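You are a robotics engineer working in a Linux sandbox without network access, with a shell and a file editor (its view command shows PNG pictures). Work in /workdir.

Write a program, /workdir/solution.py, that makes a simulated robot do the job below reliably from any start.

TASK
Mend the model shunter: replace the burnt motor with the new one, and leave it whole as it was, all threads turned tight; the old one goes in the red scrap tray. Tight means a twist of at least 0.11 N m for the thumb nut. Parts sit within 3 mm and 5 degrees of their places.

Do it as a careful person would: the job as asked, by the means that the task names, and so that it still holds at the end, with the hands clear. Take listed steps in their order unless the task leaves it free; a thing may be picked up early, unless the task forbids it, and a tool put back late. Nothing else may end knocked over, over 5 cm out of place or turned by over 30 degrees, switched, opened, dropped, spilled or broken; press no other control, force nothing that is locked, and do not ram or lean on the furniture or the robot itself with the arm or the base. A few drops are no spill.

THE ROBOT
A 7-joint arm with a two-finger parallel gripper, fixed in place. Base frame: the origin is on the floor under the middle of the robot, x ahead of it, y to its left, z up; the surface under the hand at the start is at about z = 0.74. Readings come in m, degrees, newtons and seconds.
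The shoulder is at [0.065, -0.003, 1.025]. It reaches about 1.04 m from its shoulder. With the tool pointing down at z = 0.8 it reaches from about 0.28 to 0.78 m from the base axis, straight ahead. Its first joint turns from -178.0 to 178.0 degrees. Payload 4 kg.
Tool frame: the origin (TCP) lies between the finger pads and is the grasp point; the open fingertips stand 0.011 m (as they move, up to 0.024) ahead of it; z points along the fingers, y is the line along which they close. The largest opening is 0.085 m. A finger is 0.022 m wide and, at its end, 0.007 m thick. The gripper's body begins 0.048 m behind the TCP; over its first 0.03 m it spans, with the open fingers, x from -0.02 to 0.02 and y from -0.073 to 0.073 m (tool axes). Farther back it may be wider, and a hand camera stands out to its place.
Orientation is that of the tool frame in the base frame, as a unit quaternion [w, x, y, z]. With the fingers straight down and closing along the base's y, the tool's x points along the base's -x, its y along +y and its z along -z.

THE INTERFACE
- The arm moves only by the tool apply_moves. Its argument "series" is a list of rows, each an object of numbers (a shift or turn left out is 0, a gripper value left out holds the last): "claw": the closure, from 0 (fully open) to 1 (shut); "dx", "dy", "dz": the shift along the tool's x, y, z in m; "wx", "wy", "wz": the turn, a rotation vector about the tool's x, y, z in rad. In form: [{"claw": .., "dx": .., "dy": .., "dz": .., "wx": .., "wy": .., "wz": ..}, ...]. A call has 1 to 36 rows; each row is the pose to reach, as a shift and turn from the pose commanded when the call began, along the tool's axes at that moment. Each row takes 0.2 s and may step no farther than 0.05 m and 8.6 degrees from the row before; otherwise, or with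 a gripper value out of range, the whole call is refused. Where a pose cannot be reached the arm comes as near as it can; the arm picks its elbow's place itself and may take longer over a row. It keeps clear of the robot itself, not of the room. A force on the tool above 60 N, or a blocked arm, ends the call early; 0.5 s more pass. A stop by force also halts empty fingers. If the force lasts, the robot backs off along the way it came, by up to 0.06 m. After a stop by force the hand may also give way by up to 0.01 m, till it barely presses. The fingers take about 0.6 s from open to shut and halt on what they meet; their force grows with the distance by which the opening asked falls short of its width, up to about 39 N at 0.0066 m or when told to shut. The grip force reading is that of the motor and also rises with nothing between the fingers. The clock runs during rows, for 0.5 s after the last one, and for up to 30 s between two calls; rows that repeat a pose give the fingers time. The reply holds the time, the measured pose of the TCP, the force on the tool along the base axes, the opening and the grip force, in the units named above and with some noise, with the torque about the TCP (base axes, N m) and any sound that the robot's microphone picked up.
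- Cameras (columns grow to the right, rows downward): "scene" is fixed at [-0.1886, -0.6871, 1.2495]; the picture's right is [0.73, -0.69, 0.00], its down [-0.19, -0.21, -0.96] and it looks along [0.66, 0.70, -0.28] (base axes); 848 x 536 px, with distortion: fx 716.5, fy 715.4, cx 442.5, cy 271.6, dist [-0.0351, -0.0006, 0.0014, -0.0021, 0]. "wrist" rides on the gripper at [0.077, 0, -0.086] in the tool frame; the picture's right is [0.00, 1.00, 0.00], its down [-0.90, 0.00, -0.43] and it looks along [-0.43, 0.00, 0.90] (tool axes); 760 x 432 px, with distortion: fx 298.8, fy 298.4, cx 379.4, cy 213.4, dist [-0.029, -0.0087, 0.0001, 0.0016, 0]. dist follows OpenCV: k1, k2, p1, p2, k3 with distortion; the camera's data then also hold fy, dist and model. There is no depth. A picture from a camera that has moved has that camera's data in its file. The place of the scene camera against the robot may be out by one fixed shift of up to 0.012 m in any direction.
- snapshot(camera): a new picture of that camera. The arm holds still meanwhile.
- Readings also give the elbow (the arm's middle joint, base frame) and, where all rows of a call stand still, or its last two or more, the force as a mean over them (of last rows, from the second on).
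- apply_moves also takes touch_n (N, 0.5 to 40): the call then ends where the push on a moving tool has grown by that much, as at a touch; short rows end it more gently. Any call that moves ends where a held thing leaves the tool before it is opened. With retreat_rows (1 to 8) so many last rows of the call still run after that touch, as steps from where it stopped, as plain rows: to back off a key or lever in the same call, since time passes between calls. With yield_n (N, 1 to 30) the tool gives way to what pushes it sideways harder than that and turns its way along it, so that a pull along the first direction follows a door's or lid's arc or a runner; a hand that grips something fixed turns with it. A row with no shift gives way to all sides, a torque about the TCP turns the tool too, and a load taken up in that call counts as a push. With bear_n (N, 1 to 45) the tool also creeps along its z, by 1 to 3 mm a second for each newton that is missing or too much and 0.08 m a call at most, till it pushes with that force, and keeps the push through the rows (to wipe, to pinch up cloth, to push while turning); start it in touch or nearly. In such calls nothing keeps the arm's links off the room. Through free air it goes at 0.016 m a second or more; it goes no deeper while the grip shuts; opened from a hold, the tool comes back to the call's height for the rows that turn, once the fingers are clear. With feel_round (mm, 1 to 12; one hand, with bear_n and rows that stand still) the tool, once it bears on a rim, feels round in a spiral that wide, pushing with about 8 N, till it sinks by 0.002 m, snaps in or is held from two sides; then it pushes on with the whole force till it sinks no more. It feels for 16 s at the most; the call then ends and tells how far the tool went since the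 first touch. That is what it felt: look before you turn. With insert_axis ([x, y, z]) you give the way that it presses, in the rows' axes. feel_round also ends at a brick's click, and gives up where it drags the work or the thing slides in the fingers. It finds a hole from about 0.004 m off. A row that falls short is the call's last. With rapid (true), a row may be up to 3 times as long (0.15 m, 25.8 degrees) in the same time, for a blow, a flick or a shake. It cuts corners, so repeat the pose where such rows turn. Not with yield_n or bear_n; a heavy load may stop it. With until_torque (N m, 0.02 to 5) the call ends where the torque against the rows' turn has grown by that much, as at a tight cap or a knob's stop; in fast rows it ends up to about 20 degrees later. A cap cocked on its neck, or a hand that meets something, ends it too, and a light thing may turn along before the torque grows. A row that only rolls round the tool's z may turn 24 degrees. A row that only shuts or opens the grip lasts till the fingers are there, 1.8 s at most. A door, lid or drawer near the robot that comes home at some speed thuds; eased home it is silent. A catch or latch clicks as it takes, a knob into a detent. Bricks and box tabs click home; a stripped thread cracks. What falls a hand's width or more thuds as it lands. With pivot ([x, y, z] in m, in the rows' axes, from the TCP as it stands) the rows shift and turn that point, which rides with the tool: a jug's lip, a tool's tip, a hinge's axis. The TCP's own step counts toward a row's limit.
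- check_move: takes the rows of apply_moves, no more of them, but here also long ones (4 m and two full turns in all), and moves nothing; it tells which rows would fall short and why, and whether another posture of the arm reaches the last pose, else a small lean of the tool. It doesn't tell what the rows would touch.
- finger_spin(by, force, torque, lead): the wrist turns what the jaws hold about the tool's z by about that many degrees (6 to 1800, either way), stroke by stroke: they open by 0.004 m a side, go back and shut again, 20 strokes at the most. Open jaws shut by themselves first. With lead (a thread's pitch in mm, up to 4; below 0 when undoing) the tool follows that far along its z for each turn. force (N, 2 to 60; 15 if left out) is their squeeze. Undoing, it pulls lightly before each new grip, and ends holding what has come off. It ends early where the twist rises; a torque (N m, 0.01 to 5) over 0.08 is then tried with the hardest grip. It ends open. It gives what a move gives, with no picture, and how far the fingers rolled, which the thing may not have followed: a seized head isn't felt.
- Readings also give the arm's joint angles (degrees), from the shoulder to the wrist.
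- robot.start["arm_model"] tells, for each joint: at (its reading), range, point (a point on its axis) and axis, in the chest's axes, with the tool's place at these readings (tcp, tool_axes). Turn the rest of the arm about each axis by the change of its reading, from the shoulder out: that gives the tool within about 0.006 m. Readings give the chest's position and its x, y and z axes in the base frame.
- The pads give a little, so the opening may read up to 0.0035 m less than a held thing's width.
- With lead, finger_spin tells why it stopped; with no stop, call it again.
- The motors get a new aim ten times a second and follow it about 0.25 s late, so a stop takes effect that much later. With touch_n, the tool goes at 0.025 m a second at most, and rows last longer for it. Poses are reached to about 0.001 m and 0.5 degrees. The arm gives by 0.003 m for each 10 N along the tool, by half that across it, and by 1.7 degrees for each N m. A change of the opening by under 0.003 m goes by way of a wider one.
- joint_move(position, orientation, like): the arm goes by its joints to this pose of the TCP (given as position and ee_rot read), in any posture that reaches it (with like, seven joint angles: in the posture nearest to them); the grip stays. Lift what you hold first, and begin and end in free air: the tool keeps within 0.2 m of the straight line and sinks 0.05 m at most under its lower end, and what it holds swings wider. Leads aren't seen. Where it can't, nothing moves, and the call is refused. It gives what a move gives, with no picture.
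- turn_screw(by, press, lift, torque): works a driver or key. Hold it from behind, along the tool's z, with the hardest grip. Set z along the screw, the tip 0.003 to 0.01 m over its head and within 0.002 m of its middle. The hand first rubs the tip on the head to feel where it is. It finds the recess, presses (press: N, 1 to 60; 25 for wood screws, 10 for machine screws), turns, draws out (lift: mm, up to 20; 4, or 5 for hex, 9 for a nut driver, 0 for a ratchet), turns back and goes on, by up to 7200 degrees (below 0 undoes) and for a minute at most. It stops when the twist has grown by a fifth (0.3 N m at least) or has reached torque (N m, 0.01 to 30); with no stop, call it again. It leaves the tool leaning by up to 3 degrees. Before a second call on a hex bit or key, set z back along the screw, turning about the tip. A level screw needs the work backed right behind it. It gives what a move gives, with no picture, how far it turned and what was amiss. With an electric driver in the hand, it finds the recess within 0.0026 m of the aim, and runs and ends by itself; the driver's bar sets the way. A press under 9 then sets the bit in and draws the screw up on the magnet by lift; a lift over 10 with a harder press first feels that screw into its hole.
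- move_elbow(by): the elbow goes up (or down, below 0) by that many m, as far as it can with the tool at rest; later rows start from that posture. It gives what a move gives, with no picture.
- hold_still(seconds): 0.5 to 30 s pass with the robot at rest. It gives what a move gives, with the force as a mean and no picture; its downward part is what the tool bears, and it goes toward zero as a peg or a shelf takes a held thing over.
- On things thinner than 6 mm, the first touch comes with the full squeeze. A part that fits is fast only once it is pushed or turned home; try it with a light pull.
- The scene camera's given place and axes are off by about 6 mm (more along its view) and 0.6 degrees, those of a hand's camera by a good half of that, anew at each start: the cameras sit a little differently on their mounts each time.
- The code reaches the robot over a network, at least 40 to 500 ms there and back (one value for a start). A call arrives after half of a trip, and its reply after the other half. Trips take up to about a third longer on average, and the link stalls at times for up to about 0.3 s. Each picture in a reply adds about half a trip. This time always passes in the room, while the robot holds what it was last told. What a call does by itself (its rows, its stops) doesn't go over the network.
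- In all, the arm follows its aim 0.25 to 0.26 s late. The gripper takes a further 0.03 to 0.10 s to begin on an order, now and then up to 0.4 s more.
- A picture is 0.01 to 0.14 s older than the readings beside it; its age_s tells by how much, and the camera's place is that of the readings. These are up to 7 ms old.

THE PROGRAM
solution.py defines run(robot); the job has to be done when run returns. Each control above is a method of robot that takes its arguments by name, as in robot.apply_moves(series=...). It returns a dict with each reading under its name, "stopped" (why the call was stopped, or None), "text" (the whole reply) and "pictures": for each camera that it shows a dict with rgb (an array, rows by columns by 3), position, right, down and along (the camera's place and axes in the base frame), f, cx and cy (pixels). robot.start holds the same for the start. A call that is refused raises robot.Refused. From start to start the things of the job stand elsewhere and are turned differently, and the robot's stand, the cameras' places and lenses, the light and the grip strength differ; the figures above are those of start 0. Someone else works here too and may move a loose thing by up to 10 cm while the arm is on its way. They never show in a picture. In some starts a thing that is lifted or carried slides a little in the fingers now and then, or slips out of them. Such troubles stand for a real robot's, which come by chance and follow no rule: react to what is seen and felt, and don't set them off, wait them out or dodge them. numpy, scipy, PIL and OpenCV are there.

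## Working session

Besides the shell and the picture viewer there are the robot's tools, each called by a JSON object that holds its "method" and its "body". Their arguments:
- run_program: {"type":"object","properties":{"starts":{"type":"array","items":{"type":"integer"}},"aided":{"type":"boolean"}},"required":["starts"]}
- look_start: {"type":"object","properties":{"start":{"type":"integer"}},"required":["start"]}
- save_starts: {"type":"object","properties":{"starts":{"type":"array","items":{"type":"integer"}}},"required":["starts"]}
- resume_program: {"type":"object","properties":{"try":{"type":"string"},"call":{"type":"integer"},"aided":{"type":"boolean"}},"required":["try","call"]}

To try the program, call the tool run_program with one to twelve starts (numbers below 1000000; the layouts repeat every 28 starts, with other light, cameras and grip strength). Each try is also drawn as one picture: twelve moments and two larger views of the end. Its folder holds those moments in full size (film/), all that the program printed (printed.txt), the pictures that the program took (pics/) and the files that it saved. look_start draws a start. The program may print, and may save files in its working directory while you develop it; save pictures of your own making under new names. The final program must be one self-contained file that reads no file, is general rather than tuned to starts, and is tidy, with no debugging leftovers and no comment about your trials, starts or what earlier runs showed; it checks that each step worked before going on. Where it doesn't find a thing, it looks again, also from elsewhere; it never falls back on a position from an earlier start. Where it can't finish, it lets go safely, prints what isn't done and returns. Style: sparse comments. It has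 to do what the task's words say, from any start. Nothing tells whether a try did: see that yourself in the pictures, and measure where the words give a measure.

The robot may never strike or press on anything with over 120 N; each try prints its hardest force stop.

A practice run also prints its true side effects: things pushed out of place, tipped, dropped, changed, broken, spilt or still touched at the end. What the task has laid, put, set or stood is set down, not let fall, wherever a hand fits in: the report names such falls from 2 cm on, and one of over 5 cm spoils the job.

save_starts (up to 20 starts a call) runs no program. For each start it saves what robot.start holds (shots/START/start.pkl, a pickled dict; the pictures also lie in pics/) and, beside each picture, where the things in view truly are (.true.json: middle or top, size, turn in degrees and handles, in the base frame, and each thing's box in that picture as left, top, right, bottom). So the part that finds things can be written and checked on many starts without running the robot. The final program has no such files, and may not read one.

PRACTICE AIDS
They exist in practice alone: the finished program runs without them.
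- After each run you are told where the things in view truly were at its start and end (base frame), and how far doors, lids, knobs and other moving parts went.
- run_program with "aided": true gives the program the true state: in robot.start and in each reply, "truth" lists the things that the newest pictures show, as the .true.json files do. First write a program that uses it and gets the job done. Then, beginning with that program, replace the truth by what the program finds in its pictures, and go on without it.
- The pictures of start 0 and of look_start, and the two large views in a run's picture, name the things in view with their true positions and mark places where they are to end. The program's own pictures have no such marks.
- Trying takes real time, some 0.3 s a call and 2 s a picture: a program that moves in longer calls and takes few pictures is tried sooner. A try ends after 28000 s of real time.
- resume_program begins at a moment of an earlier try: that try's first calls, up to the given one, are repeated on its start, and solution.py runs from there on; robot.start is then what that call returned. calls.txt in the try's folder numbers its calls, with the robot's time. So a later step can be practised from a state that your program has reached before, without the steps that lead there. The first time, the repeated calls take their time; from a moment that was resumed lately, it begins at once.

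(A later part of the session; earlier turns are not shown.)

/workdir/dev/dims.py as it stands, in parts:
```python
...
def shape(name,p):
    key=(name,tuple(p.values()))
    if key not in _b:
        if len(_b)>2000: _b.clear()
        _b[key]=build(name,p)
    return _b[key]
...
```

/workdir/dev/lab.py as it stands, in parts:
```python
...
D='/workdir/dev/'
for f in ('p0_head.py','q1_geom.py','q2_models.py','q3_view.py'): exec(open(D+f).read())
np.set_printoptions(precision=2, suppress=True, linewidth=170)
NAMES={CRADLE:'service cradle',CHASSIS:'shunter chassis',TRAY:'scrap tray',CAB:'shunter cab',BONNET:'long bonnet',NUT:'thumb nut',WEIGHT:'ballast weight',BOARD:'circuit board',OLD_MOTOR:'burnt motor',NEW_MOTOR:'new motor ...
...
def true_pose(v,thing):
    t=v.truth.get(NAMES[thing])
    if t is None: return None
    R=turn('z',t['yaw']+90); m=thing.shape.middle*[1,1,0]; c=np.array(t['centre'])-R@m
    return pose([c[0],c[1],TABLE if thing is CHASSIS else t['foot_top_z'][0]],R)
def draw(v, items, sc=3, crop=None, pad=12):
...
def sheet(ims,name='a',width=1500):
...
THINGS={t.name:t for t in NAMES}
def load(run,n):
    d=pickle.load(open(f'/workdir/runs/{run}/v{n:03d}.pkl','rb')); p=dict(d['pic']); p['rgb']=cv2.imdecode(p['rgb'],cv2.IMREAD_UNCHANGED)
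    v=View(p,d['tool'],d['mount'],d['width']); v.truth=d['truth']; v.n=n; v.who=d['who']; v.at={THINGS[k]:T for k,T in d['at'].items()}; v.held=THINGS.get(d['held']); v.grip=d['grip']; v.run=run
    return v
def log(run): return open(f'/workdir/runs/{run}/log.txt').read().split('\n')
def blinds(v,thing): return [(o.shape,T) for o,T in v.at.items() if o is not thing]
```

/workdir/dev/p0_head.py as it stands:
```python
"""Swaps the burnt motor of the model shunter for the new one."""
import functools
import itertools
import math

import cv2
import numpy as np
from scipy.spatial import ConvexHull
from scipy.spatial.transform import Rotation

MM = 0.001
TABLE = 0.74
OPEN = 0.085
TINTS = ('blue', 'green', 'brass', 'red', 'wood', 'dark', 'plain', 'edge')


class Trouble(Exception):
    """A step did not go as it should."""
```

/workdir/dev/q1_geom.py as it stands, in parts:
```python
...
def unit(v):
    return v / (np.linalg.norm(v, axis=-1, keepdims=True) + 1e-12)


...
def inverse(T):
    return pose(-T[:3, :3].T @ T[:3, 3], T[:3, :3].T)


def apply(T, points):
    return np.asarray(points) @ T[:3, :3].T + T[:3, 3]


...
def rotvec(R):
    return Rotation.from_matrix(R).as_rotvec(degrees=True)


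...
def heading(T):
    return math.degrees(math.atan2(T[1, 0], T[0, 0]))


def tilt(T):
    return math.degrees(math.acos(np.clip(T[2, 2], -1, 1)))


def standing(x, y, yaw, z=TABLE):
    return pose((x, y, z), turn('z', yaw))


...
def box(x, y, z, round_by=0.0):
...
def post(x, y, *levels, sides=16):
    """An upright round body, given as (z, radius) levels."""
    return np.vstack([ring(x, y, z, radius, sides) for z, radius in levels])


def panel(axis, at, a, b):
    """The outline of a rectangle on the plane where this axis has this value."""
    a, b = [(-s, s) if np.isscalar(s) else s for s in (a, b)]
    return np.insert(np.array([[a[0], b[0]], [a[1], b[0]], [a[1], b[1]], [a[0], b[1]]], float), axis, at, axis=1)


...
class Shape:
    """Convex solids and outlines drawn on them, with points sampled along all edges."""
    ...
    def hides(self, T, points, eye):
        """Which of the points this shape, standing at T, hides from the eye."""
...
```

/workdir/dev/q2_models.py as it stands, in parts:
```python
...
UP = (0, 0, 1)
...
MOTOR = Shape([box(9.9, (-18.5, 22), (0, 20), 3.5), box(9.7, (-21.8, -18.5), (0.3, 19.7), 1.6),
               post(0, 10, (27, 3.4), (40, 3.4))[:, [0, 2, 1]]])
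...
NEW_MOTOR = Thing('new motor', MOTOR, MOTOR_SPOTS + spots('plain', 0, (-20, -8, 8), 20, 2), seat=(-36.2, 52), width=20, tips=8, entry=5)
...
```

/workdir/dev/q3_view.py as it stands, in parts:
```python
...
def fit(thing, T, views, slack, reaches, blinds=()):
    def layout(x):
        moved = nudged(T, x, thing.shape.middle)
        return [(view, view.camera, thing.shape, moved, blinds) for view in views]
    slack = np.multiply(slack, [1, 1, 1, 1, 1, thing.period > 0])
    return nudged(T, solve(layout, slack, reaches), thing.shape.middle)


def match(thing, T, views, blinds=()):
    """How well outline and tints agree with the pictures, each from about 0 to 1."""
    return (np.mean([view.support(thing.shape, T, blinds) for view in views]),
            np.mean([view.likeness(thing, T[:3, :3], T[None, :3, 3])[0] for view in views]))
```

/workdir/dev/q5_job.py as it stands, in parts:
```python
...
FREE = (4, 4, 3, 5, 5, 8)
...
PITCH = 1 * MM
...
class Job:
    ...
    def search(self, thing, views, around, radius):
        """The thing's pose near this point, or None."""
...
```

View /workdir/v/a.png

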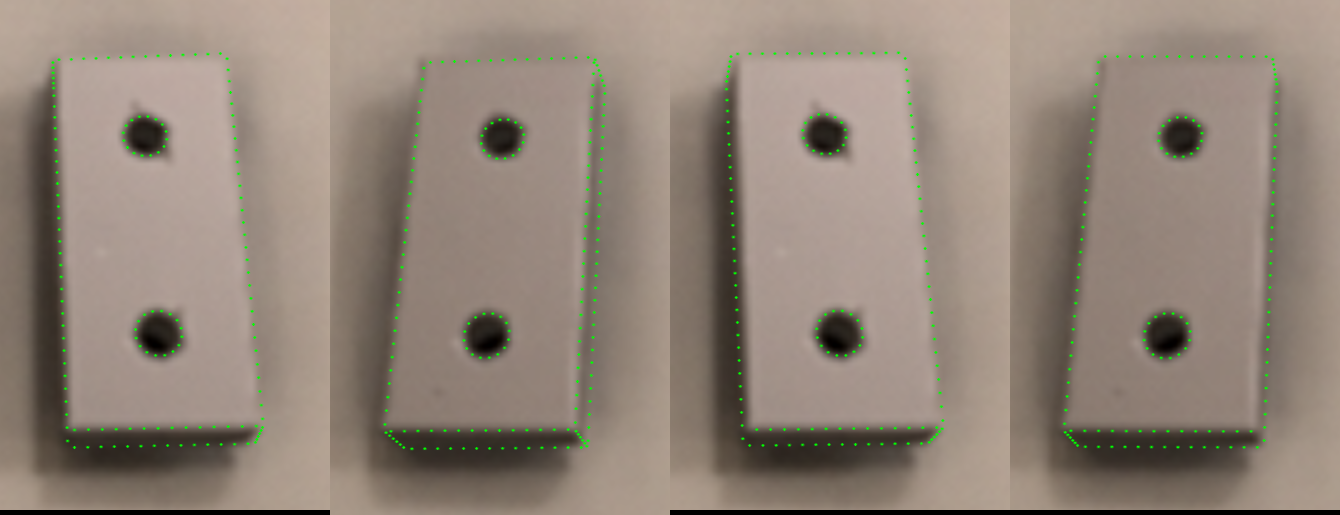

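```bash
cd /workdir/dev; cat > t4.py <<'EOF'
exec(open('lab.py').read())
import re, collections
FLAT = (4, 4, 0, 0, 0, 5); FREE = (4, 4, 3, 5, 5, 8); PITCH=(4,4,3,8,0,8)
pairs=[]
for run in sorted(glob.glob('/workdir/runs/012_*')):
    run=os.path.basename(run); cnt=collections.Counter()
    for l in log(run):
        m=re.search(r'match belief<refine<inspect \[(\d+), (\d+)\] ([a-z ]+) \[',l)
        if m:
            cnt[m[3]]+=1
            if cnt[m[3]]<=3: pairs.append((run,int(m[1]),int(m[2]),THINGS[m[3]]))
def mk(th,mode):
    def outline(self,T,eye):
        to_eye = unit(apply(inverse(T), eye) - self.points)
        f1, f2 = (to_eye * self.n1).sum(1), (to_eye * self.n2).sum(1)
        lo,hi=np.minimum(f1,f2),np.maximum(f1,f2)
        if mode==0: k=((f1 > 0) != (f2 > 0)) | (self.sharp & (lo > th))
        else: k=((lo<=0)&(hi>np.where(self.sharp,th,0)))|(self.sharp&(lo>0)&(hi>th))
        ids = np.flatnonzero(k)
        return ids[~self.hides(T, apply(T, self.points[ids]), eye)]
    return outline
res=collections.defaultdict(list)
for run,a,b,th in pairs:
    vs=[load(run,a),load(run,b)]; tp=true_pose(vs[1],th)
    if tp is None or vs[1].truth[NAMES[th]]['tilt']>0: continue
    T0=vs[0].at[th]; T0=standing(*T0[:2,3],heading(T0),tp[2,3]); bl=blinds(vs[0],th)
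    for key in ((0.12,0),(0.02,0),(0.15,1),(0.25,1)):
        Shape.outline=mk(*key)
        Tf=fit(th,T0,vs,FREE,(8,5,3,2),bl); Tl=fit(th,T0,vs,FLAT,(8,5,3,2),bl)
        r=rotvec(Tl[:3,:3].T@Tf[:3,:3])
        res[th.name,tp[2,3]>0.76,key].append([abs(r[0]),abs(r[1]),abs(Tf[2,3]-tp[2,3])/MM,match(th,Tf,vs,bl)[0]-match(th,Tl,vs,bl)[0],match(th,Tl,vs,bl)[0],*np.abs(Tl-tp)[:2,3]/MM])
for k in sorted(res,key=lambda k:k[:2]):
    a=np.array(res[k]); print(k,len(a),'max',a.max(0),'minsupp',a[:,4].min().round(2))
EOF
time python3 t4.py
```

```text
('ballast weight', np.False_, (0.12, 0)) 11 max [1.37 6.1  2.4  0.12 0.68 0.81 0.52] minsupp 0.54
('ballast weight', np.False_, (0.02, 0)) 11 max [1.65 5.83 2.3  0.08 0.71 0.88 0.53] minsupp 0.59
('ballast weight', np.False_, (0.15, 1)) 11 max [1.56 2.01 2.71 0.09 0.74 0.9  0.53] minsupp 0.63
('ballast weight', np.False_, (0.25, 1)) 11 max [2.07 2.33 2.73 0.1  0.77 0.9  0.53] minsupp 0.67
('ballast weight', np.True_, (0.12, 0)) 6 max [0.73 3.65 0.44 0.05 0.78 0.59 0.57] minsupp 0.72
('ballast weight', np.True_, (0.02, 0)) 6 max [0.7  3.25 0.51 0.05 0.8  0.57 0.57] minsupp 0.75
('ballast weight', np.True_, (0.15, 1)) 6 max [0.69 2.2  0.52 0.02 0.9  0.56 0.57] minsupp 0.85
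('ballast weight', np.True_, (0.25, 1)) 6 max [0.73 1.93 0.5  0.03 0.9  0.56 0.57] minsupp 0.85
('bonnet', np.False_, (0.12, 0)) 6 max [0.23 0.54 0.43 0.02 0.78 0.5  0.62] minsupp 0.74
('bonnet', np.False_, (0.02, 0)) 6 max [0.23 0.53 0.43 0.02 0.78 0.49 0.62] minsupp 0.74
('bonnet', np.False_, (0.15, 1)) 6 max [0.23 0.54 0.43 0.02 0.78 0.5  0.62] minsupp 0.74
('bonnet', np.False_, (0.25, 1)) 6 max [0.22 0.54 0.43 0.02 0.78 0.5  0.62] minsupp 0.74
('bonnet', np.True_, (0.12, 0)) 6 max [0.11 0.38 0.49 0.   0.85 0.18 0.49] minsupp 0.8
('bonnet', np.True_, (0.02, 0)) 6 max [0.11 0.33 0.49 0.   0.85 0.18 0.49] minsupp 0.8
('bonnet', np.True_, (0.15, 1)) 6 max [0.11 0.37 0.49 0.   0.85 0.18 0.49] minsupp 0.8
('bonnet', np.True_, (0.25, 1)) 6 max [0.11 0.36 0.49 0.   0.85 0.18 0.49] minsupp 0.8
('burnt motor', np.False_, (0.12, 0)) 5 max [3.01 1.4  0.96 0.02 0.51 3.49 2.25] minsupp 0.49
('burnt motor', np.False_, (0.02, 0)) 5 max [2.98 1.44 0.95 0.02 0.51 3.49 2.26] minsupp 0.49
('burnt motor', np.False_, (0.15, 1)) 5 max [3.05 1.4  0.96 0.02 0.52 3.49 2.26] minsupp 0.5
('burnt motor', np.False_, (0.25, 1)) 5 max [3.4  1.42 0.89 0.01 0.52 3.48 2.25] minsupp 0.5
('burnt motor', np.True_, (0.12, 0)) 5 max [5.82 3.09 1.49 0.09 0.66 0.73 0.82] minsupp 0.55
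('burnt motor', np.True_, (0.02, 0)) 5 max [5.83 3.11 1.48 0.09 0.66 0.73 0.82] minsupp 0.55
('burnt motor', np.True_, (0.15, 1)) 5 max [5.83 3.09 1.47 0.09 0.66 0.73 0.82] minsupp 0.55
('burnt motor', np.True_, (0.25, 1)) 5 max [5.74 2.8  1.7  0.09 0.67 0.7  0.35] minsupp 0.55
('cab', np.False_, (0.12, 0)) 7 max [0.44 0.45 1.26 0.04 0.59 0.55 0.93] minsupp 0.53
('cab', np.False_, (0.02, 0)) 7 max [0.44 0.47 1.18 0.03 0.57 0.46 0.92] minsupp 0.53
('cab', np.False_, (0.15, 1)) 7 max [0.42 0.45 1.15 0.04 0.57 0.4  0.92] minsupp 0.51
('cab', np.False_, (0.25, 1)) 7 max [2.18 1.07 1.82 0.03 0.59 0.54 1.18] minsupp 0.5
('cab', np.True_, (0.12, 0)) 6 max [0.43 0.33 0.85 0.05 0.74 0.28 0.55] minsupp 0.69
('cab', np.True_, (0.02, 0)) 6 max [0.42 0.31 0.8  0.04 0.69 0.27 0.54] minsupp 0.63
('cab', np.True_, (0.15, 1)) 6 max [0.42 0.88 0.89 0.06 0.65 0.41 0.54] minsupp 0.58
('cab', np.True_, (0.25, 1)) 6 max [0.67 1.09 0.92 0.06 0.64 0.4  0.57] minsupp 0.57
('circuit board', np.False_, (0.12, 0)) 7 max [0.56 1.25 1.28 0.03 0.83 0.57 0.85] minsupp 0.76
('circuit board', np.False_, (0.02, 0)) 7 max [0.63 1.31 1.49 0.03 0.81 0.5  0.85] minsupp 0.72
('circuit board', np.False_, (0.15, 1)) 7 max [0.68 1.2  1.44 0.02 0.82 0.44 0.89] minsupp 0.73
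('circuit board', np.False_, (0.25, 1)) 7 max [0.68 1.19 1.44 0.02 0.82 0.43 0.89] minsupp 0.73
('circuit board', np.True_, (0.12, 0)) 5 max [0.29 0.59 0.5  0.02 0.79 0.56 0.32] minsupp 0.71
('circuit board', np.True_, (0.02, 0)) 5 max [0.23 1.12 0.67 0.02 0.77 0.58 0.32] minsupp 0.69
('circuit board', np.True_, (0.15, 1)) 5 max [0.25 1.39 0.39 0.02 0.79 0.53 0.27] minsupp 0.69
('circuit board', np.True_, (0.25, 1)) 5 max [0.25 1.8  0.24 0.01 0.79 0.53 0.27] minsupp 0.7
('new motor', np.False_, (0.12, 0)) 15 max [9.81 4.01 5.1  0.09 0.71 3.06 6.69] minsupp 0.31
('new motor', np.False_, (0.02, 0)) 15 max [9.78 4.   5.11 0.09 0.71 3.06 6.66] minsupp 0.31
('new motor', np.False_, (0.15, 1)) 15 max [9.81 4.01 5.11 0.09 0.71 3.05 6.68] minsupp 0.31
('new motor', np.False_, (0.25, 1)) 15 max [9.82 3.92 5.14 0.14 0.7  3.58 6.68] minsupp 0.31
('thumb nut', np.False_, (0.12, 0)) 7 max [1.08 1.36 0.49 0.01 0.8  0.72 0.69] minsupp 0.73
('thumb nut', np.False_, (0.02, 0)) 7 max [1.08 1.39 0.54 0.01 0.8  0.72 0.7 ] minsupp 0.73
('thumb nut', np.False_, (0.15, 1)) 7 max [1.15 1.65 0.46 0.01 0.81 0.71 0.71] minsupp 0.75
('thumb nut', np.False_, (0.25, 1)) 7 max [1.18 1.35 0.46 0.   0.82 0.72 0.72] minsupp 0.76
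('thumb nut', np.True_, (0.12, 0)) 6 max [1.09 1.43 0.83 0.02 0.78 0.32 0.26] minsupp 0.75
('thumb nut', np.True_, (0.02, 0)) 6 max [1.1  1.41 0.84 0.01 0.78 0.32 0.25] minsupp 0.74
('thumb nut', np.True_, (0.15, 1)) 6 max [0.95 1.97 0.87 0.02 0.79 0.33 0.26] minsupp 0.75
('thumb nut', np.True_, (0.25, 1)) 6 max [0.76 2.02 0.86 0.01 0.8  0.34 0.26] minsupp 0.75
real	1m48.740s
user	2m15.988s
sys	0m4.580s
```

```bash
cd /workdir/dev; python3 - <<'EOF'
import re
s=open('q1_geom.py').read()
old=s[s.index("        f1, f2 = (to_eye"):s.index("        return ids[~self.hides(T, apply(T, self.points[ids]), eye)]")]
new='''        away, towards = np.sort([(to_eye * self.n1).sum(1), (to_eye * self.n2).sum(1)], axis=0)
        ids = np.flatnonzero(np.where(self.sharp, towards > 0.15, away * towards < 0))
'''
s=s.replace(old,new); open('q1_geom.py','w').write(s)
EOF
for s in 3 7 13 15 25; do grep -E 'match belief<refine<inspect' ../runs/012_start$s/log.txt | grep 'new motor' | cut -c14-13,43-190 2>/dev/null| head -0;  grep -E 'match belief<(refine<inspect|check_hold|reach_for)' ../runs/012_start$s/log.txt | grep 'new motor' | sed 's/.*belief<//' | cut -c1-170 | head -5; echo; done
```

```text
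refine<inspect [63, 64] new motor [687.9, -103.3, 738.8] h79.4 t4.8 ERR [-1.0, 0.3, -1.2] -0.6 truetilt 0 [0.61 0.93]
reach_for<take [65] new motor [687.7, -104.0, 738.9] h80.3 t4.8 ERR [-1.2, -0.4, -1.1] 0.3 truetilt 0 [0.59 0.79]
refine<inspect [67, 68] new motor [570.7, 147.4, 740.0] h-0.4 t0.0 ERR [-0.3, -0.5, 0.0] -0.4 truetilt 0 [0.67 0.96]
reach_for<take [69] new motor [571.0, 147.7, 740.0] h0.0 t0.0 ERR [0.0, -0.2, 0.0] 0.0 truetilt 0 [0.75 0.9 ]
check_hold<park [71] new motor [571.3, 150.0, 846.5] h-0.9 t0.2 ERR [0.4, 0.1, 0.5] 0.1 truetilt 4 [0.67 0.93]

refine<inspect [63, 64] new motor [696.6, -188.2, 741.6] h22.7 t7.0 ERR [0.2, -1.8, -4.4] 0.7 truetilt 0 [0.61 0.97]
reach_for<take [65] new motor [696.0, -187.7, 741.6] h22.3 t7.0 ERR [-0.4, -1.3, -4.4] 0.3 truetilt 0 [0.63 0.97]
check_hold<park [66] new motor [569.3, 151.0, 849.8] h1.5 t0.6 ERR [0.2, -0.9, -0.2] 0.5 truetilt 5 [0.65 0.67]
refine<inspect [67, 68] new motor [569.4, 153.1, 740.0] h0.1 t0.0 ERR [-0.6, 0.2, 0.0] 0.1 truetilt 0 [0.69 0.91]
reach_for<take [69] new motor [569.8, 153.4, 740.0] h0.3 t0.0 ERR [-0.2, 0.5, 0.0] 0.3 truetilt 0 [0.76 0.96]

refine<inspect [75, 76] new motor [739.8, -84.8, 742.6] h-116.0 t5.0 ERR [2.0, -0.6, -3.4] -1.0 truetilt 0 [0.57 0.94]
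reach_for<take [77] new motor [737.6, -84.5, 742.5] h-115.6 t5.0 ERR [-0.2, -0.3, -3.5] -0.6 truetilt 0 [0.63 0.85]
refine<inspect [79, 80] new motor [529.9, 240.6, 740.0] h-1.2 t0.0 ERR [-0.1, -0.3, 0.0] -1.2 truetilt 0 [0.66 0.95]
reach_for<take [81] new motor [530.4, 240.9, 740.0] h-0.9 t0.0 ERR [0.4, -0.0, 0.0] -0.9 truetilt 0 [0.7  0.85]
check_hold<park [83] new motor [529.4, 240.6, 845.3] h-0.5 t0.4 ERR [0.4, 0.7, 1.3] -0.5 truetilt 6 [0.7 0.8]

refine<inspect [59, 60] new motor [739.1, -357.0, 740.0] h-67.9 t0.0 ERR [-3.1, 6.7, 0.0] -8.9 truetilt 0 [0.31 0.72]
reach_for<take [61] new motor [742.5, -362.7, 740.0] h-58.9 t0.0 ERR [0.3, 1.0, 0.0] 0.1 truetilt 0 [0.6  0.74]
check_hold<park [63] new motor [520.6, 159.9, 849.4] h0.2 t0.2 ERR [-0.6, -1.0, 3.4] -0.8 truetilt 6 [0.58 0.66]
refine<inspect [64, 65] new motor [520.1, 161.2, 740.0] h-0.9 t0.0 ERR [0.2, 0.3, 0.0] 0.1 truetilt 0 [0.66 0.93]
reach_for<take [66] new motor [520.5, 161.5, 740.0] h-0.4 t0.0 ERR [0.7, 0.6, 0.0] 0.6 truetilt 0 [0.74 0.91]

refine<inspect [53, 54] new motor [567.0, -112.6, 738.8] h83.1 t4.2 ERR [-1.1, -0.6, -1.2] -0.9 truetilt 0 [0.62 0.91]
reach_for<take [55] new motor [567.5, -113.3, 738.9] h83.9 t4.2 ERR [-0.5, -1.3, -1.1] -0.1 truetilt 0 [0.61 0.63]
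check_hold<park [56] new motor [529.7, 79.7, 849.7] h-0.1 t0.1 ERR [-0.3, -0.2, 2.7] -0.1 truetilt 4 [0.69 0.71]
refine<inspect [57, 58] new motor [530.9, 79.3, 740.0] h0.3 t0.0 ERR [-0.3, 0.4, 0.0] -0.7 truetilt 0 [0.68 0.94]
reach_for<take [59] new motor [531.0, 79.5, 740.0] h0.6 t0.0 ERR [-0.1, 0.6, 0.0] -0.4 truetilt 0 [0.75 0.97]
```

```bash
cd /workdir/dev; awk '/LOOK 68/,/LOOK 72/' ../runs/012_start3/log.txt | sed 's/ T \[[^]]*\]//' | cut -c1-200 | head -44; cat > t5.py <<'EOF'
exec(open('lab.py').read())
ims=[]
for run,n in (('012_start3',69),('012_start3',70),('012_start13',82),('012_start25',60)):
    v=load(run,n); print(v.who,v.truth['new motor']); ims.append(draw(v,[(MOTOR,v.at[NEW_MOTOR])],4,pad=25))
sheet(ims)
EOF
python3 t5.py
```

```text
 794.6 #440 LOOK 68 look_twice<inspect<bring
 794.6 #440    match belief<refine<inspect [67, 68] new motor [570.7, 147.4, 740.0] h-0.4 t0.0 ERR [-0.3, -0.5, 0.0] -0.4 truetilt 0 [0.67 0.96]
 794.6 #440 SEEN table new motor [570.7, 147.4, 740.0] h-0.4 t0.0 ERR [-0.3, -0.5, 0.0] -0.4 truetilt 0 | chassis [705.1, 79.8, 740.0] h-0.3 t0.0 ERR [0.1, -0.2, 0.0] -0.3 truetilt 0 | off seat [-134.
 794.6 #440 >> take new motor
 794.6 #440 >> reach_for new motor
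 797.4 #441 go<travel<reach_for [571.5, 146.8, 875.0] h89.4 t0.2 F [0.32, -0.22, 0.18] w85.1 g0.1 j3=4 j7=76 
 799.2 #442 go<reach_for<take [572.4, 148.1, 791.1] h89.7 t0.3 F [0.4, 0.3, -0.5] w37.8 g0.0 j3=5 j7=77 
 801.1 #443 feel<reach_for<take [570.7, 148.2, 776.2] h89.7 t0.5 F [-0.5, -0.2, -0.4] w37.8 g0.2 j3=4 j7=78 
 802.5 #444 rest<look<reach_for [570.8, 148.1, 776.4] h89.7 t0.5 F [-0.2, 0.29, -0.11] w37.8 g0.2 j3=4 j7=78 
 802.5 #445 LOOK 69 reach_for<take<bring
 802.5 #445    match belief<reach_for<take [69] new motor [571.0, 147.7, 740.0] h0.0 t0.0 ERR [0.0, -0.2, 0.0] 0.0 truetilt 0 [0.75 0.9 ]
 804.5 #446 go<settle<reach_for [569.5, 148.2, 771.3] h89.7 t0.3 F [0.1, -0.3, 0.2] w37.8 g0.0 j3=4 j7=77 
 805.6 #447 go<settle<reach_for [571.0, 146.4, 772.7] h90.3 t0.3 F [-0.3, -0.1, 0.3] w37.8 g0.0 j3=4 j7=78 
 806.7 #448 go<settle<reach_for [571.1, 148.1, 771.5] h90.3 t0.2 F [-0.1, 0.3, 0.0] w37.8 g0.1 j3=4 j7=78 
 807.8 #449 go<settle<reach_for [571.1, 148.1, 772.6] h89.7 t0.3 F [-0.6, 0.3, 0.2] w37.8 g0.0 j3=4 j7=77 
 809.4 #450 grip<close_on<take [571.1, 148.1, 772.4] h89.8 t0.2 F [-0.21, 0.3, -0.18] w19.7 g26.3 j3=4 j7=77 
 809.4 #450 >> draw_out
 811.5 #451 feel<draw_out<take [570.4, 147.9, 784.6] h89.8 t0.2 F [0.3, -0.2, -0.5] w19.7 g25.8 j3=4 j7=77 
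 811.5 #451 >> install
 815.7 #452 go<travel<install [704.0, 44.0, 882.2] h89.8 t0.3 F [0.23, -0.02, -0.58] w19.7 g26.4 j3=5 j7=88 
 815.7 #452 >> check_hold
 817.1 #453 rest<look<check_hold [703.9, 44.1, 882.2] h89.8 t0.2 F [0.06, 0.11, -0.35] w19.7 g26.2 j3=5 j7=88 
 817.1 #454 LOOK 70 check_hold<install<bring
 817.1 #454 ** TROUBLE in check_hold the new motor slid in the fingers
 817.1 #454 >> recover
 817.1 #454 >> park
 821.6 #455 go<travel<park [571.0, 152.5, 880.6] h88.9 t4.5 F [-0.2, -0.08, -0.55] w19.7 g26.6 j3=8 j7=72 
 821.6 #455 >> check_hold
 823.0 #456 rest<look<check_hold [571.0, 152.4, 880.6] h88.9 t4.5 F [0.07, 0.08, -0.64] w19.7 g25.7 j3=8 j7=72 
 823.0 #457 LOOK 71 check_hold<park<recover
 823.0 #457    match belief<check_hold<park [71] new motor [571.3, 150.0, 846.5] h-0.9 t0.2 ERR [0.4, 0.1, 0.5] 0.1 truetilt 4 [0.67 0.93]
 823.0 #457 HOLD [ 0.46  0.17 34.04] [ 0.02  4.79 -0.04] new motor [571.2, 150.2, 846.6] h-1.0 t0.3 ERR [0.4, 0.3, 0.6] -0.0 truetilt 4
 823.0 #457 >> set_down
 825.7 #458 go<set_down<park [570.5, 150.8, 804.1] h88.9 t5.1 F [0.3, -0.4, -1.5] w19.7 g25.6 j3=7 j7=71 
 827.6 #459 feel<set_down<park [568.3, 154.3, 779.9] h89.4 t5.1 F [-0.4, 0.2, -1.0] w19.7 g25.8 j3=7 j7=71 
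 829.7 #460 feel<set_down<park [569.6, 152.9, 773.7] h89.4 t4.7 F [-0.3, 0.3, 0.9] w19.7 g25.8 j3=7 j7=72 stopped in row 6: the force on the tool changed by as much as was aske stopped in row 6: the f
 831.0 #461 grip<let_go<set_down [568.8, 153.8, 773.9] h89.4 t4.7 F [0.12, 0.01, 0.16] w37.9 g0.0 j3=7 j7=71 
 832.5 #462 feel<back_off<set_down [569.0, 154.0, 786.1] h89.4 t4.7 F [-0.2, 0.2, 1.0] w37.9 g0.1 j3=7 j7=71 
 834.3 #463 go<back_off<set_down [570.3, 155.5, 877.3] h89.4 t4.5 F [-0.4, -0.4, -0.1] w37.9 g0.0 j3=6 j7=71 
 835.6 #464 grip<recover<bring [570.3, 155.6, 877.0] h89.4 t4.5 F [0.09, -0.3, -0.09] w49.9 g0.0 j3=6 j7=71 
 837.2 #465 feel<back_off<recover [569.6, 154.9, 888.4] h89.4 t4.5 F [0.1, 0.1, -0.1] w49.9 g0.0 j3=6 j7=71 
 838.3 #466 go<back_off<recover [569.6, 154.8, 888.2] h89.4 t4.5 F [-0.11, -0.14, 0.06] w49.9 g0.1 j3=6 j7=71 
 838.3 #466 >> inspect new motor
 839.5 #467 go<travel<look_twice [569.6, 154.8, 888.3] h89.4 t4.5 F [-0.17, -0.19, -0.16] w49.9 g0.0 j3=6 j7=71 
reach_for<take<bring {'name': 'new motor', 'centre': [0.571, 0.157, 0.75], 'size': [0.062, 0.02, 0.02], 'yaw': -90.0, 'tilt': 0, 'foot_top_z': [0.74, 0.76]}
check_hold<install<bring {'name': 'new motor', 'centre': [0.704, 0.053, 0.86], 'size': [0.062, 0.02, 0.02], 'yaw': -90.0, 'tilt': 0, 'foot_top_z': [0.85, 0.87]}
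check_hold<install<bring {'name': 'new motor', 'centre': [0.655, 0.151, 0.859], 'size': [0.062, 0.02, 0.02], 'yaw': -91.0, 'tilt': 0, 'foot_top_z': [0.849, 0.869]}
check_hold<install<bring {'name': 'new motor', 'centre': [0.656, 0.053, 0.859], 'size': [0.062, 0.02, 0.02], 'yaw': -91.0, 'tilt': 0, 'foot_top_z': [0.848, 0.869]}
```

View /workdir/v/a.png

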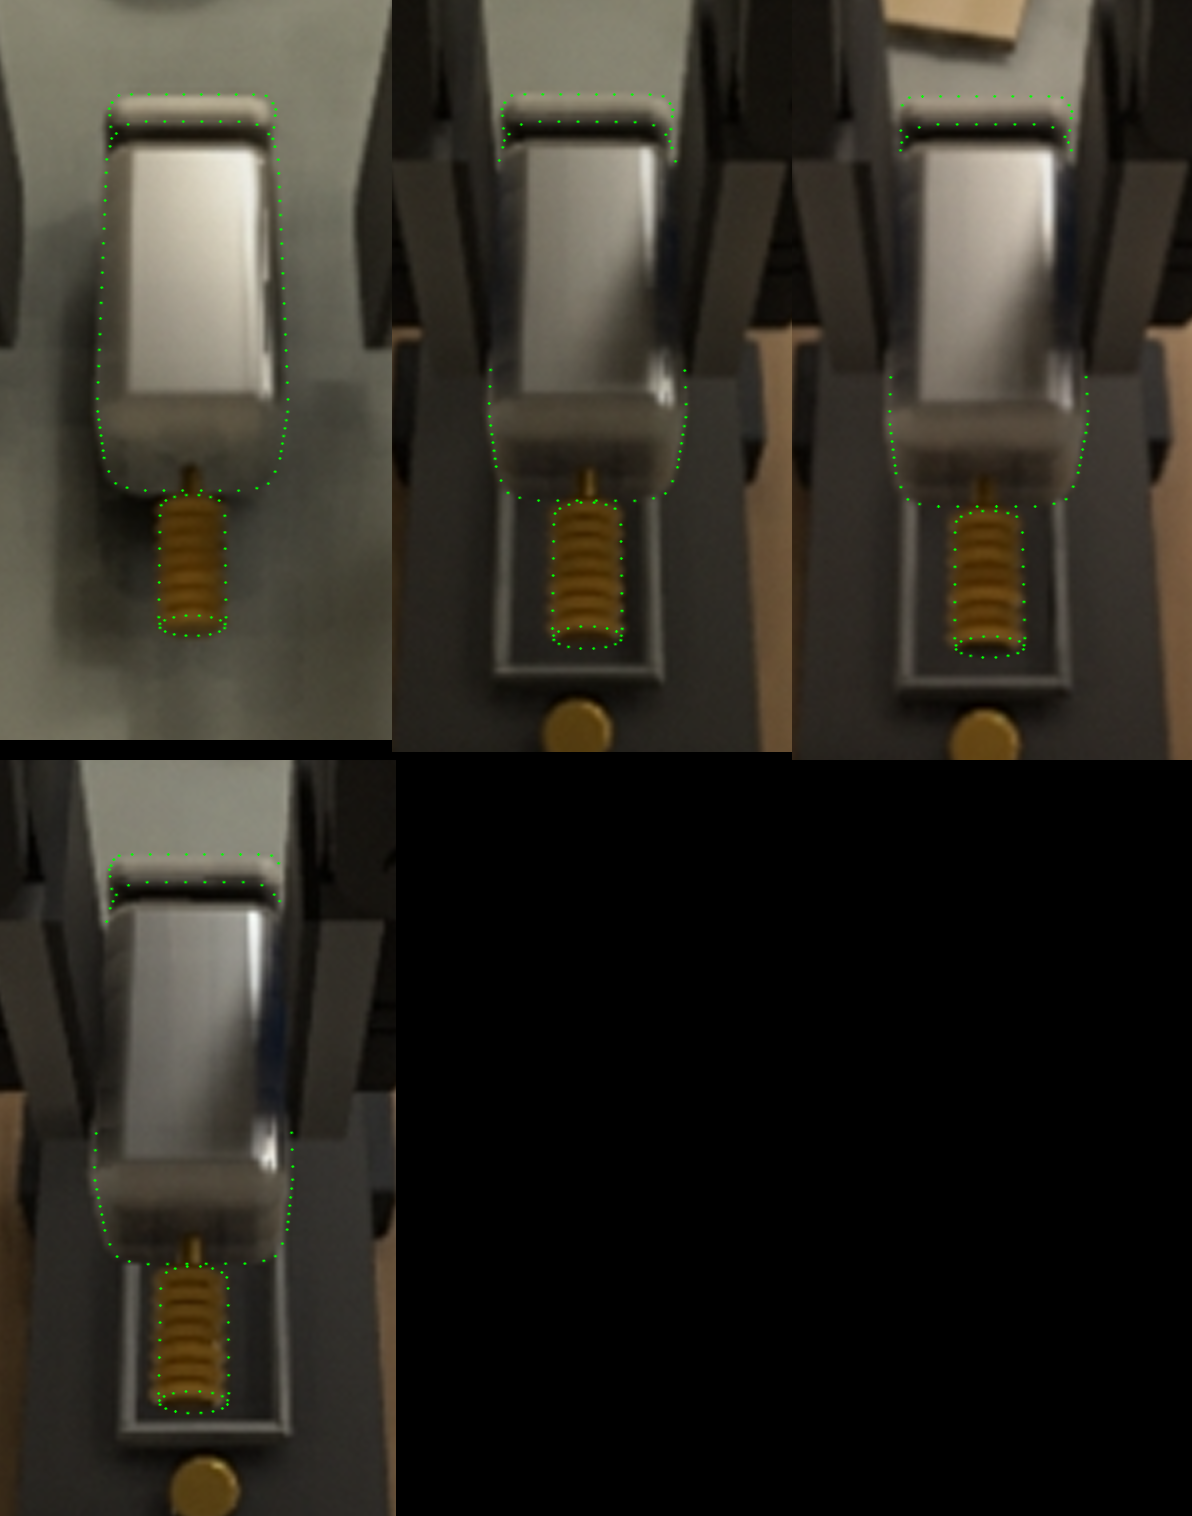

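```bash
cd /workdir/dev; cat > t6.py <<'EOF'
exec(open('lab.py').read())
import re
for run in sorted(glob.glob('/workdir/runs/012_*')):
    run=os.path.basename(run)
    for l in log(run):
        m=re.search(r'LOOK (\d+) (check_hold|scrap)',l)
        if m:
            d=pickle.load(open(f'/workdir/runs/{run}/v{int(m[1]):03d}.pkl','rb'))
            if not d['held']: continue
            th=THINGS[d['held']]; t=d['truth'].get(NAMES[th]); T=d['tool']@d['grip']
            if t is None: print(run,m[1],th.name,'not in truth'); continue
            c=apply(T,th.shape.middle); e=(np.array(t['centre'])-c)/MM
            if np.abs(e).max()>1.6 or abs(t['tilt']-tilt(T))>1.6: print(run,m[1],th.name,e,t['tilt'],round(tilt(T),1),'hand tilt',round(180-tilt(d['tool']),1))
EOF
python3 t6.py | grep -v 'new motor.*hand tilt [4-9]' | head -50;  awk '/ 773.6 /,/ 789/' ../runs/012_start15/log.txt | sed 's/ T \[[^]]*\]//' | cut -c1-220 | head -14
```

```text
012_start0 46 ballast weight [0.   0.44 0.01] 5 0.3 hand tilt 0.0
012_start0 50 ballast weight [0.04 0.05 0.17] 5 0.2 hand tilt 0.2
012_start0 54 ballast weight [-0.43  0.32  1.1 ] 5 0.2 hand tilt 0.1
012_start0 58 ballast weight [0.2  1.06 0.36] 5 0.3 hand tilt 0.0
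012_start0 62 ballast weight [-0.24 -0.04  0.27] 5 0.4 hand tilt 0.5
012_start0 66 ballast weight [-0.23  1.44  1.82] 4 0.2 hand tilt 0.2
012_start0 70 ballast weight [0.5  0.72 1.09] 6 0.0 hand tilt 0.2
012_start0 74 ballast weight [0.19 0.3  0.46] 6 0.2 hand tilt 0.3
012_start0 78 ballast weight [-0.24  0.34  0.66] 5 0.3 hand tilt 0.2
012_start13 46 ballast weight [-0.29  1.05  1.63] 6 0.5 hand tilt 0.3
012_start13 50 ballast weight [0.2  0.95 1.32] 5 0.4 hand tilt 0.3
012_start13 54 ballast weight [0.23 1.44 0.89] 6 0.3 hand tilt 0.1
012_start13 58 ballast weight [0.03 0.98 1.54] 4 0.3 hand tilt 0.5
012_start13 78 new motor [0.24 0.77 1.22] 6 0.3 hand tilt 0.5
012_start13 87 new motor [0.12 0.62 4.12] 10 0.1 hand tilt 0.1
012_start13 112 new motor [-0.18 -1.17  0.51] 4 0.3 hand tilt 3.4
012_start13 122 new motor [-0.24 -1.34 -0.27] 4 0.1 hand tilt 3.4
012_start15 42 ballast weight [ 0.25  0.58 -2.3 ] 0 0.3 hand tilt 0.5
012_start15 48 circuit board [ 0.2  -0.06  0.2 ] 2 0.2 hand tilt 0.0
012_start15 68 new motor [-0.86  0.28  2.16] 3 0.2 hand tilt 3.6
012_start15 73 new motor [0.05 0.63 2.46] 3 0.4 hand tilt 3.6
012_start15 85 new motor [ 0.03 -1.24 -1.24] 3 0.1 hand tilt 3.5
012_start25 56 new motor [-0.2  -0.72  1.79] 4 0.2 hand tilt 0.3
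012_start25 61 new motor [-0.47 -1.03  0.15] 4 0.2 hand tilt 3.7
012_start25 66 new motor [-0.56 -1.57  0.26] 3 0.4 hand tilt 3.3
012_start25 71 new motor [-0.6  -1.44 -0.17] 3 0.1 hand tilt 3.5
012_start25 86 new motor [-0.7  -0.34  2.9 ] 2 0.1 hand tilt 1.2
012_start25 91 new motor [-0.51 -1.23  0.04] 4 0.2 hand tilt 3.5
012_start25 96 new motor [-0.05 -1.26 -0.28] 3 0.2 hand tilt 3.4
012_start25 101 new motor [-0.24 -1.56  0.16] 3 0.2 hand tilt 2.9
012_start3 46 ballast weight [-0.6  -0.06 -0.48] 6 0.0 hand tilt 0.2
012_start3 66 new motor [-0.08 -2.07  2.08] 4 0.5 hand tilt 0.5
012_start3 76 new motor [ 0.12 -1.62  0.03] 3 0.3 hand tilt 3.8
012_start3 90 new motor [-0.23 -0.11  2.19] 6 0.1 hand tilt 0.2
012_start3 95 new motor [ 0.34 -1.74 -0.15] 3 0.4 hand tilt 3.1
012_start3 100 new motor [-0.36  0.48  2.95] 1 0.2 hand tilt 1.5
012_start3 105 new motor [-0.62 -1.46 -0.2 ] 3 0.2 hand tilt 3.2
012_start3 110 new motor [-0.32 -1.29  0.7 ] 3 0.1 hand tilt 3.5
012_start7 42 ballast weight [0.2  1.62 1.15] 5 0.2 hand tilt 0.3
012_start7 46 ballast weight [-0.46  1.    2.39] 6 0.1 hand tilt 0.1
012_start7 66 new motor [0.04 2.39 4.21] 5 0.2 hand tilt 0.4
012_start7 71 new motor [-0.14 -1.5   0.16] 3 0.1 hand tilt 3.0
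012_start7 76 new motor [ 0.21 -1.7   0.09] 3 0.1 hand tilt 2.8
012_start7 107 ballast weight [0.07 0.89 0.72] 5 0.1 hand tilt 0.1
012_start7 111 ballast weight [-0.5   0.83  0.87] 7 0.2 hand tilt 0.2
012_start7 115 ballast weight [-0.57  0.27  0.83] 6 0.2 hand tilt 0.2
012_start7 119 ballast weight [-0.47  0.38  1.17] 6 0.4 hand tilt 0.4
012_start7 123 ballast weight [0.13 0.66 0.9 ] 6 0.1 hand tilt 0.3
012_start7 127 ballast weight [0.27 1.07 1.91] 5 0.3 hand tilt 0.1
012_start7 131 ballast weight [-0.2   1.4   1.07] 5 0.3 hand tilt 0.2
 773.6 #499 rest<look<check_hold [655.2, -8.0, 880.8] h90.5 t0.2 F [0.19, -0.02, -0.6] w20.0 g40.3 j3=-4 j7=89 
 773.6 #500 LOOK 77 check_hold<install<bring
 773.6 #500 ** TROUBLE in check_hold the new motor slid in the fingers
 773.6 #500 >> recover
 773.6 #500 >> park
 778.6 #501 go<travel<park [520.3, 163.1, 880.9] h89.8 t5.7 F [-0.19, 0.0, -0.76] w20.0 g39.9 j3=-1 j7=63 
 778.6 #501 >> check_hold
 779.8 #502 rest<look<check_hold [520.3, 163.0, 880.8] h89.8 t5.7 F [0.04, -0.41, -0.71] w20.0 g39.8 j3=-1 j7=63 
 779.8 #503 LOOK 78 check_hold<park<recover
 779.8 #503    match belief<check_hold<park [78] new motor [520.5, 159.9, 846.7] h0.6 t1.3 ERR [0.5, 0.0, 1.7] 0.6 truetilt 6 [0.68 0.9 ]
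 779.8 #503 HOLD [ 1.16  0.17 33.08] [-0.01  5.38 -0.65] new motor [520.4, 160.9, 847.8] h0.4 t0.3 ERR [0.4, 1.0, 2.8] 0.4 truetilt 6
 779.8 #503 >> set_down
 781.9 #504 go<set_down<park [520.8, 160.9, 802.5] h89.8 t5.3 F [-0.5, -0.3, -0.4] w19.3 g0.1 j3=-1 j7=62 
 783.0 #505 feel<set_down<park [519.8, 162.0, 798.1] h89.8 t5.3 F [-0.3, 0.8, -0.5] w0.0 g30.0 j3=-1 j7=62 stopped in row 3: the held thing left the tool; the commanded pose is  stopped in row 3: the held thing left the 
```

```bash
cd /workdir/dev; cat > t7.py <<'EOF'
exec(open('lab.py').read())
import re
FLAT = (4, 4, 0, 0, 0, 5)
groups=[]
for run in sorted(glob.glob('/workdir/runs/012_*')):
    run=os.path.basename(run); k=0
    for l in log(run):
        m=re.search(r'match belief<refine<inspect \[(\d+), (\d+)\] new motor',l)
        if m:
            a,b=int(m[1]),int(m[2]); v=load(run,b); tp=true_pose(v,NEW_MOTOR)
            if tp is None or tp[2,3]>0.7405 or v.truth['new motor']['tilt']>0 or k>=1 or abs(heading(tp))>20: continue
            k+=1; vs=[load(run,a),v,load(run,b+1)]
            T=fit(NEW_MOTOR,tp,vs,FLAT,(4,3,2)); groups.append((vs,T)); print(run,a,(T-tp)[:3,3]/MM)
def shp(x):
    return Shape([box(9.9, (-18.5, 22), (0, 20), 3.5)*[1,1,1]],[(panel(2,20.0+x[3],6.5+x[0],(-15+x[1],18+x[2])),UP)])
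class S:
    pass
def top(x):
    s=Shape([],[(panel(2,20.0+x[3],6.5+x[0],(-15+x[1],18+x[2])),UP)],[box(5,5,(0,5))],spacing=2); return s
ims=[]
for vs,T in groups[:3]:
    for v in (vs[0],vs[2]): ims.append(draw(v,[(MOTOR,T),(top([0,0,0,0]),T)],7 if v is vs[0] else 4,pad=6))
sheet(ims)
EOF
python3 t7.py
```

```text
012_start13 79 [ 0.37 -0.06  0.  ]
012_start15 64 [0.62 0.44 0.  ]
012_start25 57 [-0.14  0.49  0.  ]
012_start3 67 [-0.01 -0.33  0.  ]
012_start7 67 [-0.2   0.42  0.  ]
```

View /workdir/v/a.png

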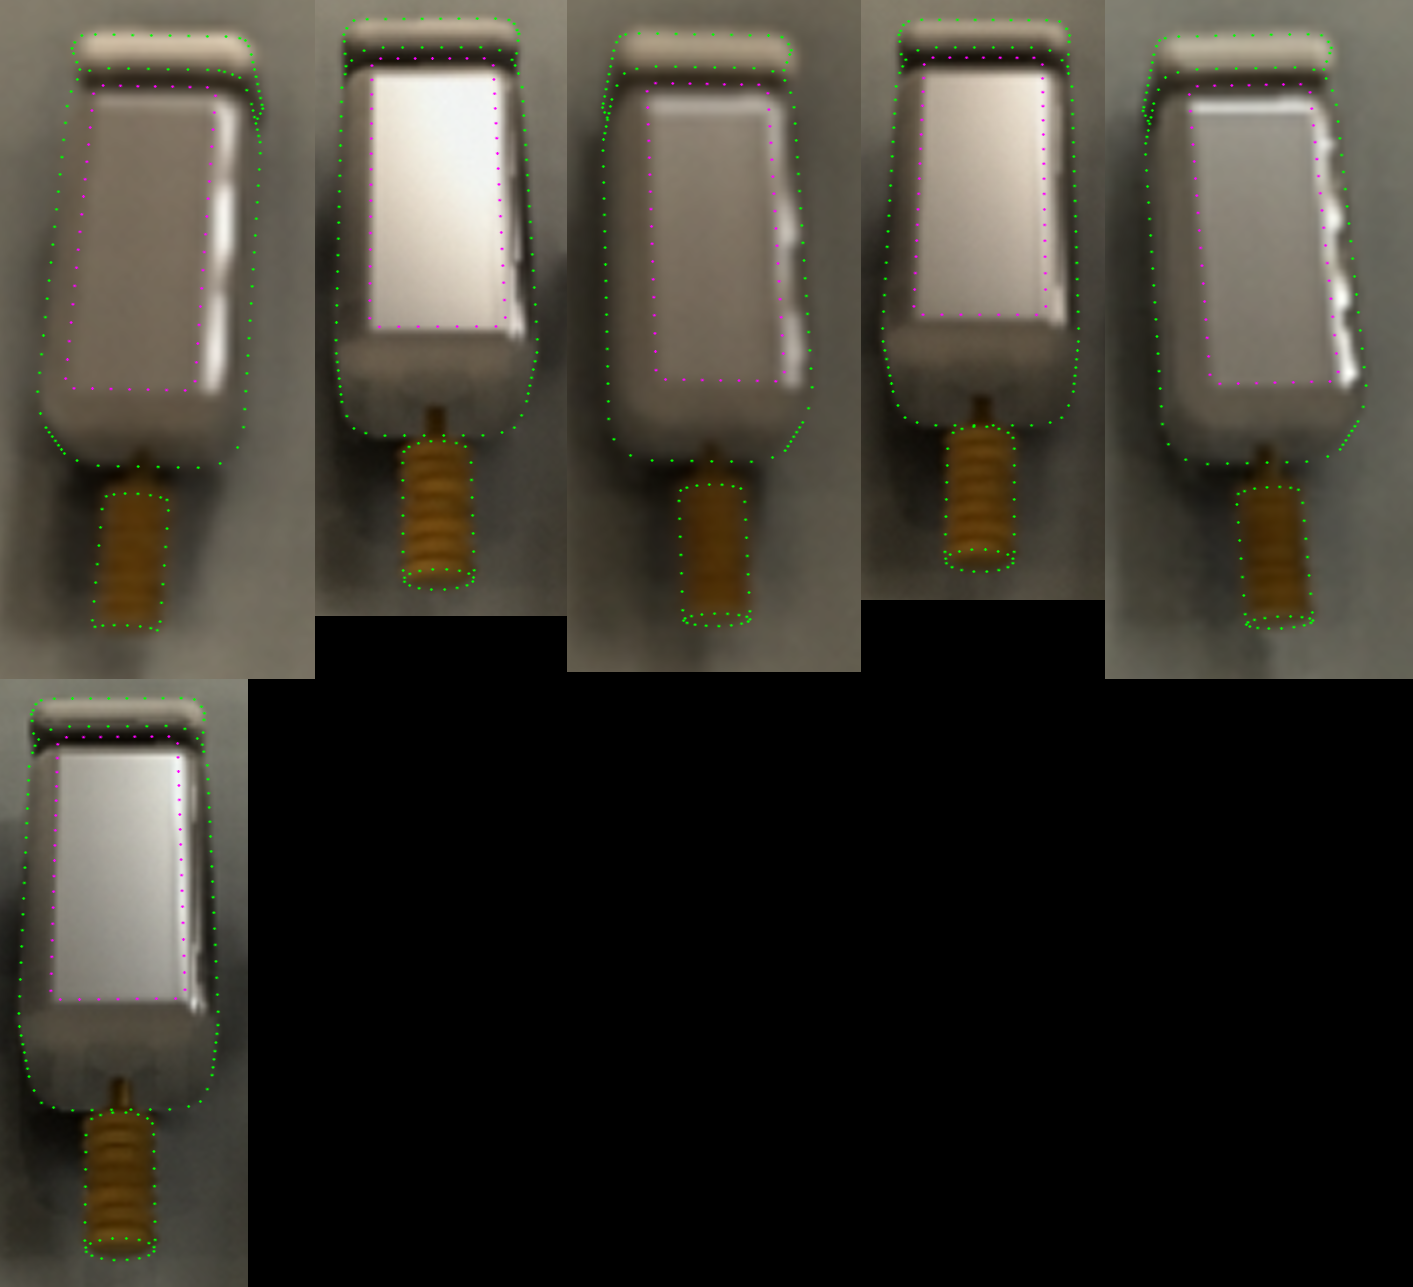

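```bash
cd /workdir/dev; cat > t8.py <<'EOF'
exec(open('lab.py').read())
import re
FLAT = (4, 4, 0, 0, 0, 5); PITCH=(4,4,5,8,0,8)
groups=[]
for run in sorted(glob.glob('/workdir/runs/012_*')):
    run=os.path.basename(run); k=0
    for l in log(run):
        m=re.search(r'match belief<refine<inspect \[(\d+), (\d+)\] new motor',l)
        if m and k<3:
            a,b=int(m[1]),int(m[2]); v=load(run,b); tp=true_pose(v,NEW_MOTOR)
            if tp is None or tp[2,3]>0.76: continue
            k+=1; groups.append(([load(run,a),v,load(run,b+1)],tp))
def line(y): return (np.array([[-6,y,20.],[6,y,20]]),UP)
solids=[box(9.9, (-18.5, 22), (0, 20), 3.5), box(9.7, (-21.8, -18.5), (0.3, 19.7), 1.6), post(0, 10, (27, 3.4), (40, 3.4))[:, [0, 2, 1]]]
for name,marks in (('none',[]),('13.4/18.3',[line(-13.4),line(18.3)]),('13.8/18.3',[line(-13.8),line(18.3)]),('13.8/18.8',[line(-13.8),line(18.8)]),('14.2/18.5',[line(-14.2),line(18.5)])):
    NEW_MOTOR.shape=Shape(solids,marks); out=[]
    for vs,tp in groups:
        T0=standing(*tp[:2,3],heading(tp),0.743); row=[]
        for use in (vs[:2],vs,vs[2:]):
            T=fit(NEW_MOTOR,T0,use,PITCH,(8,5,3,2,2)); e=inverse(tp)@T; row+=[e[2,3]/MM,rotvec(e[:3,:3])[0]]
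        out.append(row)
    out=np.array(out); print(name,'mean',out.mean(0),'sd',out.std(0),'max',np.abs(out).max(0))
EOF
python3 t8.py
```

```text
none mean [-0.16  0.19 -0.39  0.1   0.02 -0.28] sd [0.43 2.45 1.35 3.04 2.28 3.16] max [0.8  4.73 3.57 6.09 5.88 5.76]
13.4/18.3 mean [ 0.32 -1.01 -0.52 -0.43  0.11 -1.64] sd [0.51 1.53 1.43 1.84 2.24 2.84] max [1.27 4.59 4.48 4.38 5.24 7.69]
13.8/18.3 mean [ 0.22 -1.04 -0.41 -0.55  0.34 -1.63] sd [0.51 1.56 1.46 1.97 2.31 2.26] max [1.26 4.59 4.45 4.42 5.25 5.29]
13.8/18.8 mean [-0.15  0.19 -0.4   0.44  0.6  -0.46] sd [0.5  1.85 1.32 2.38 2.31 2.33] max [1.13 4.77 4.31 4.8  5.1  5.43]
14.2/18.5 mean [-0.07 -0.48 -0.28 -0.21  1.14 -1.93] sd [0.5  1.73 1.53 2.18 2.43 1.84] max [1.06 4.64 4.56 4.65 5.08 5.36]
```

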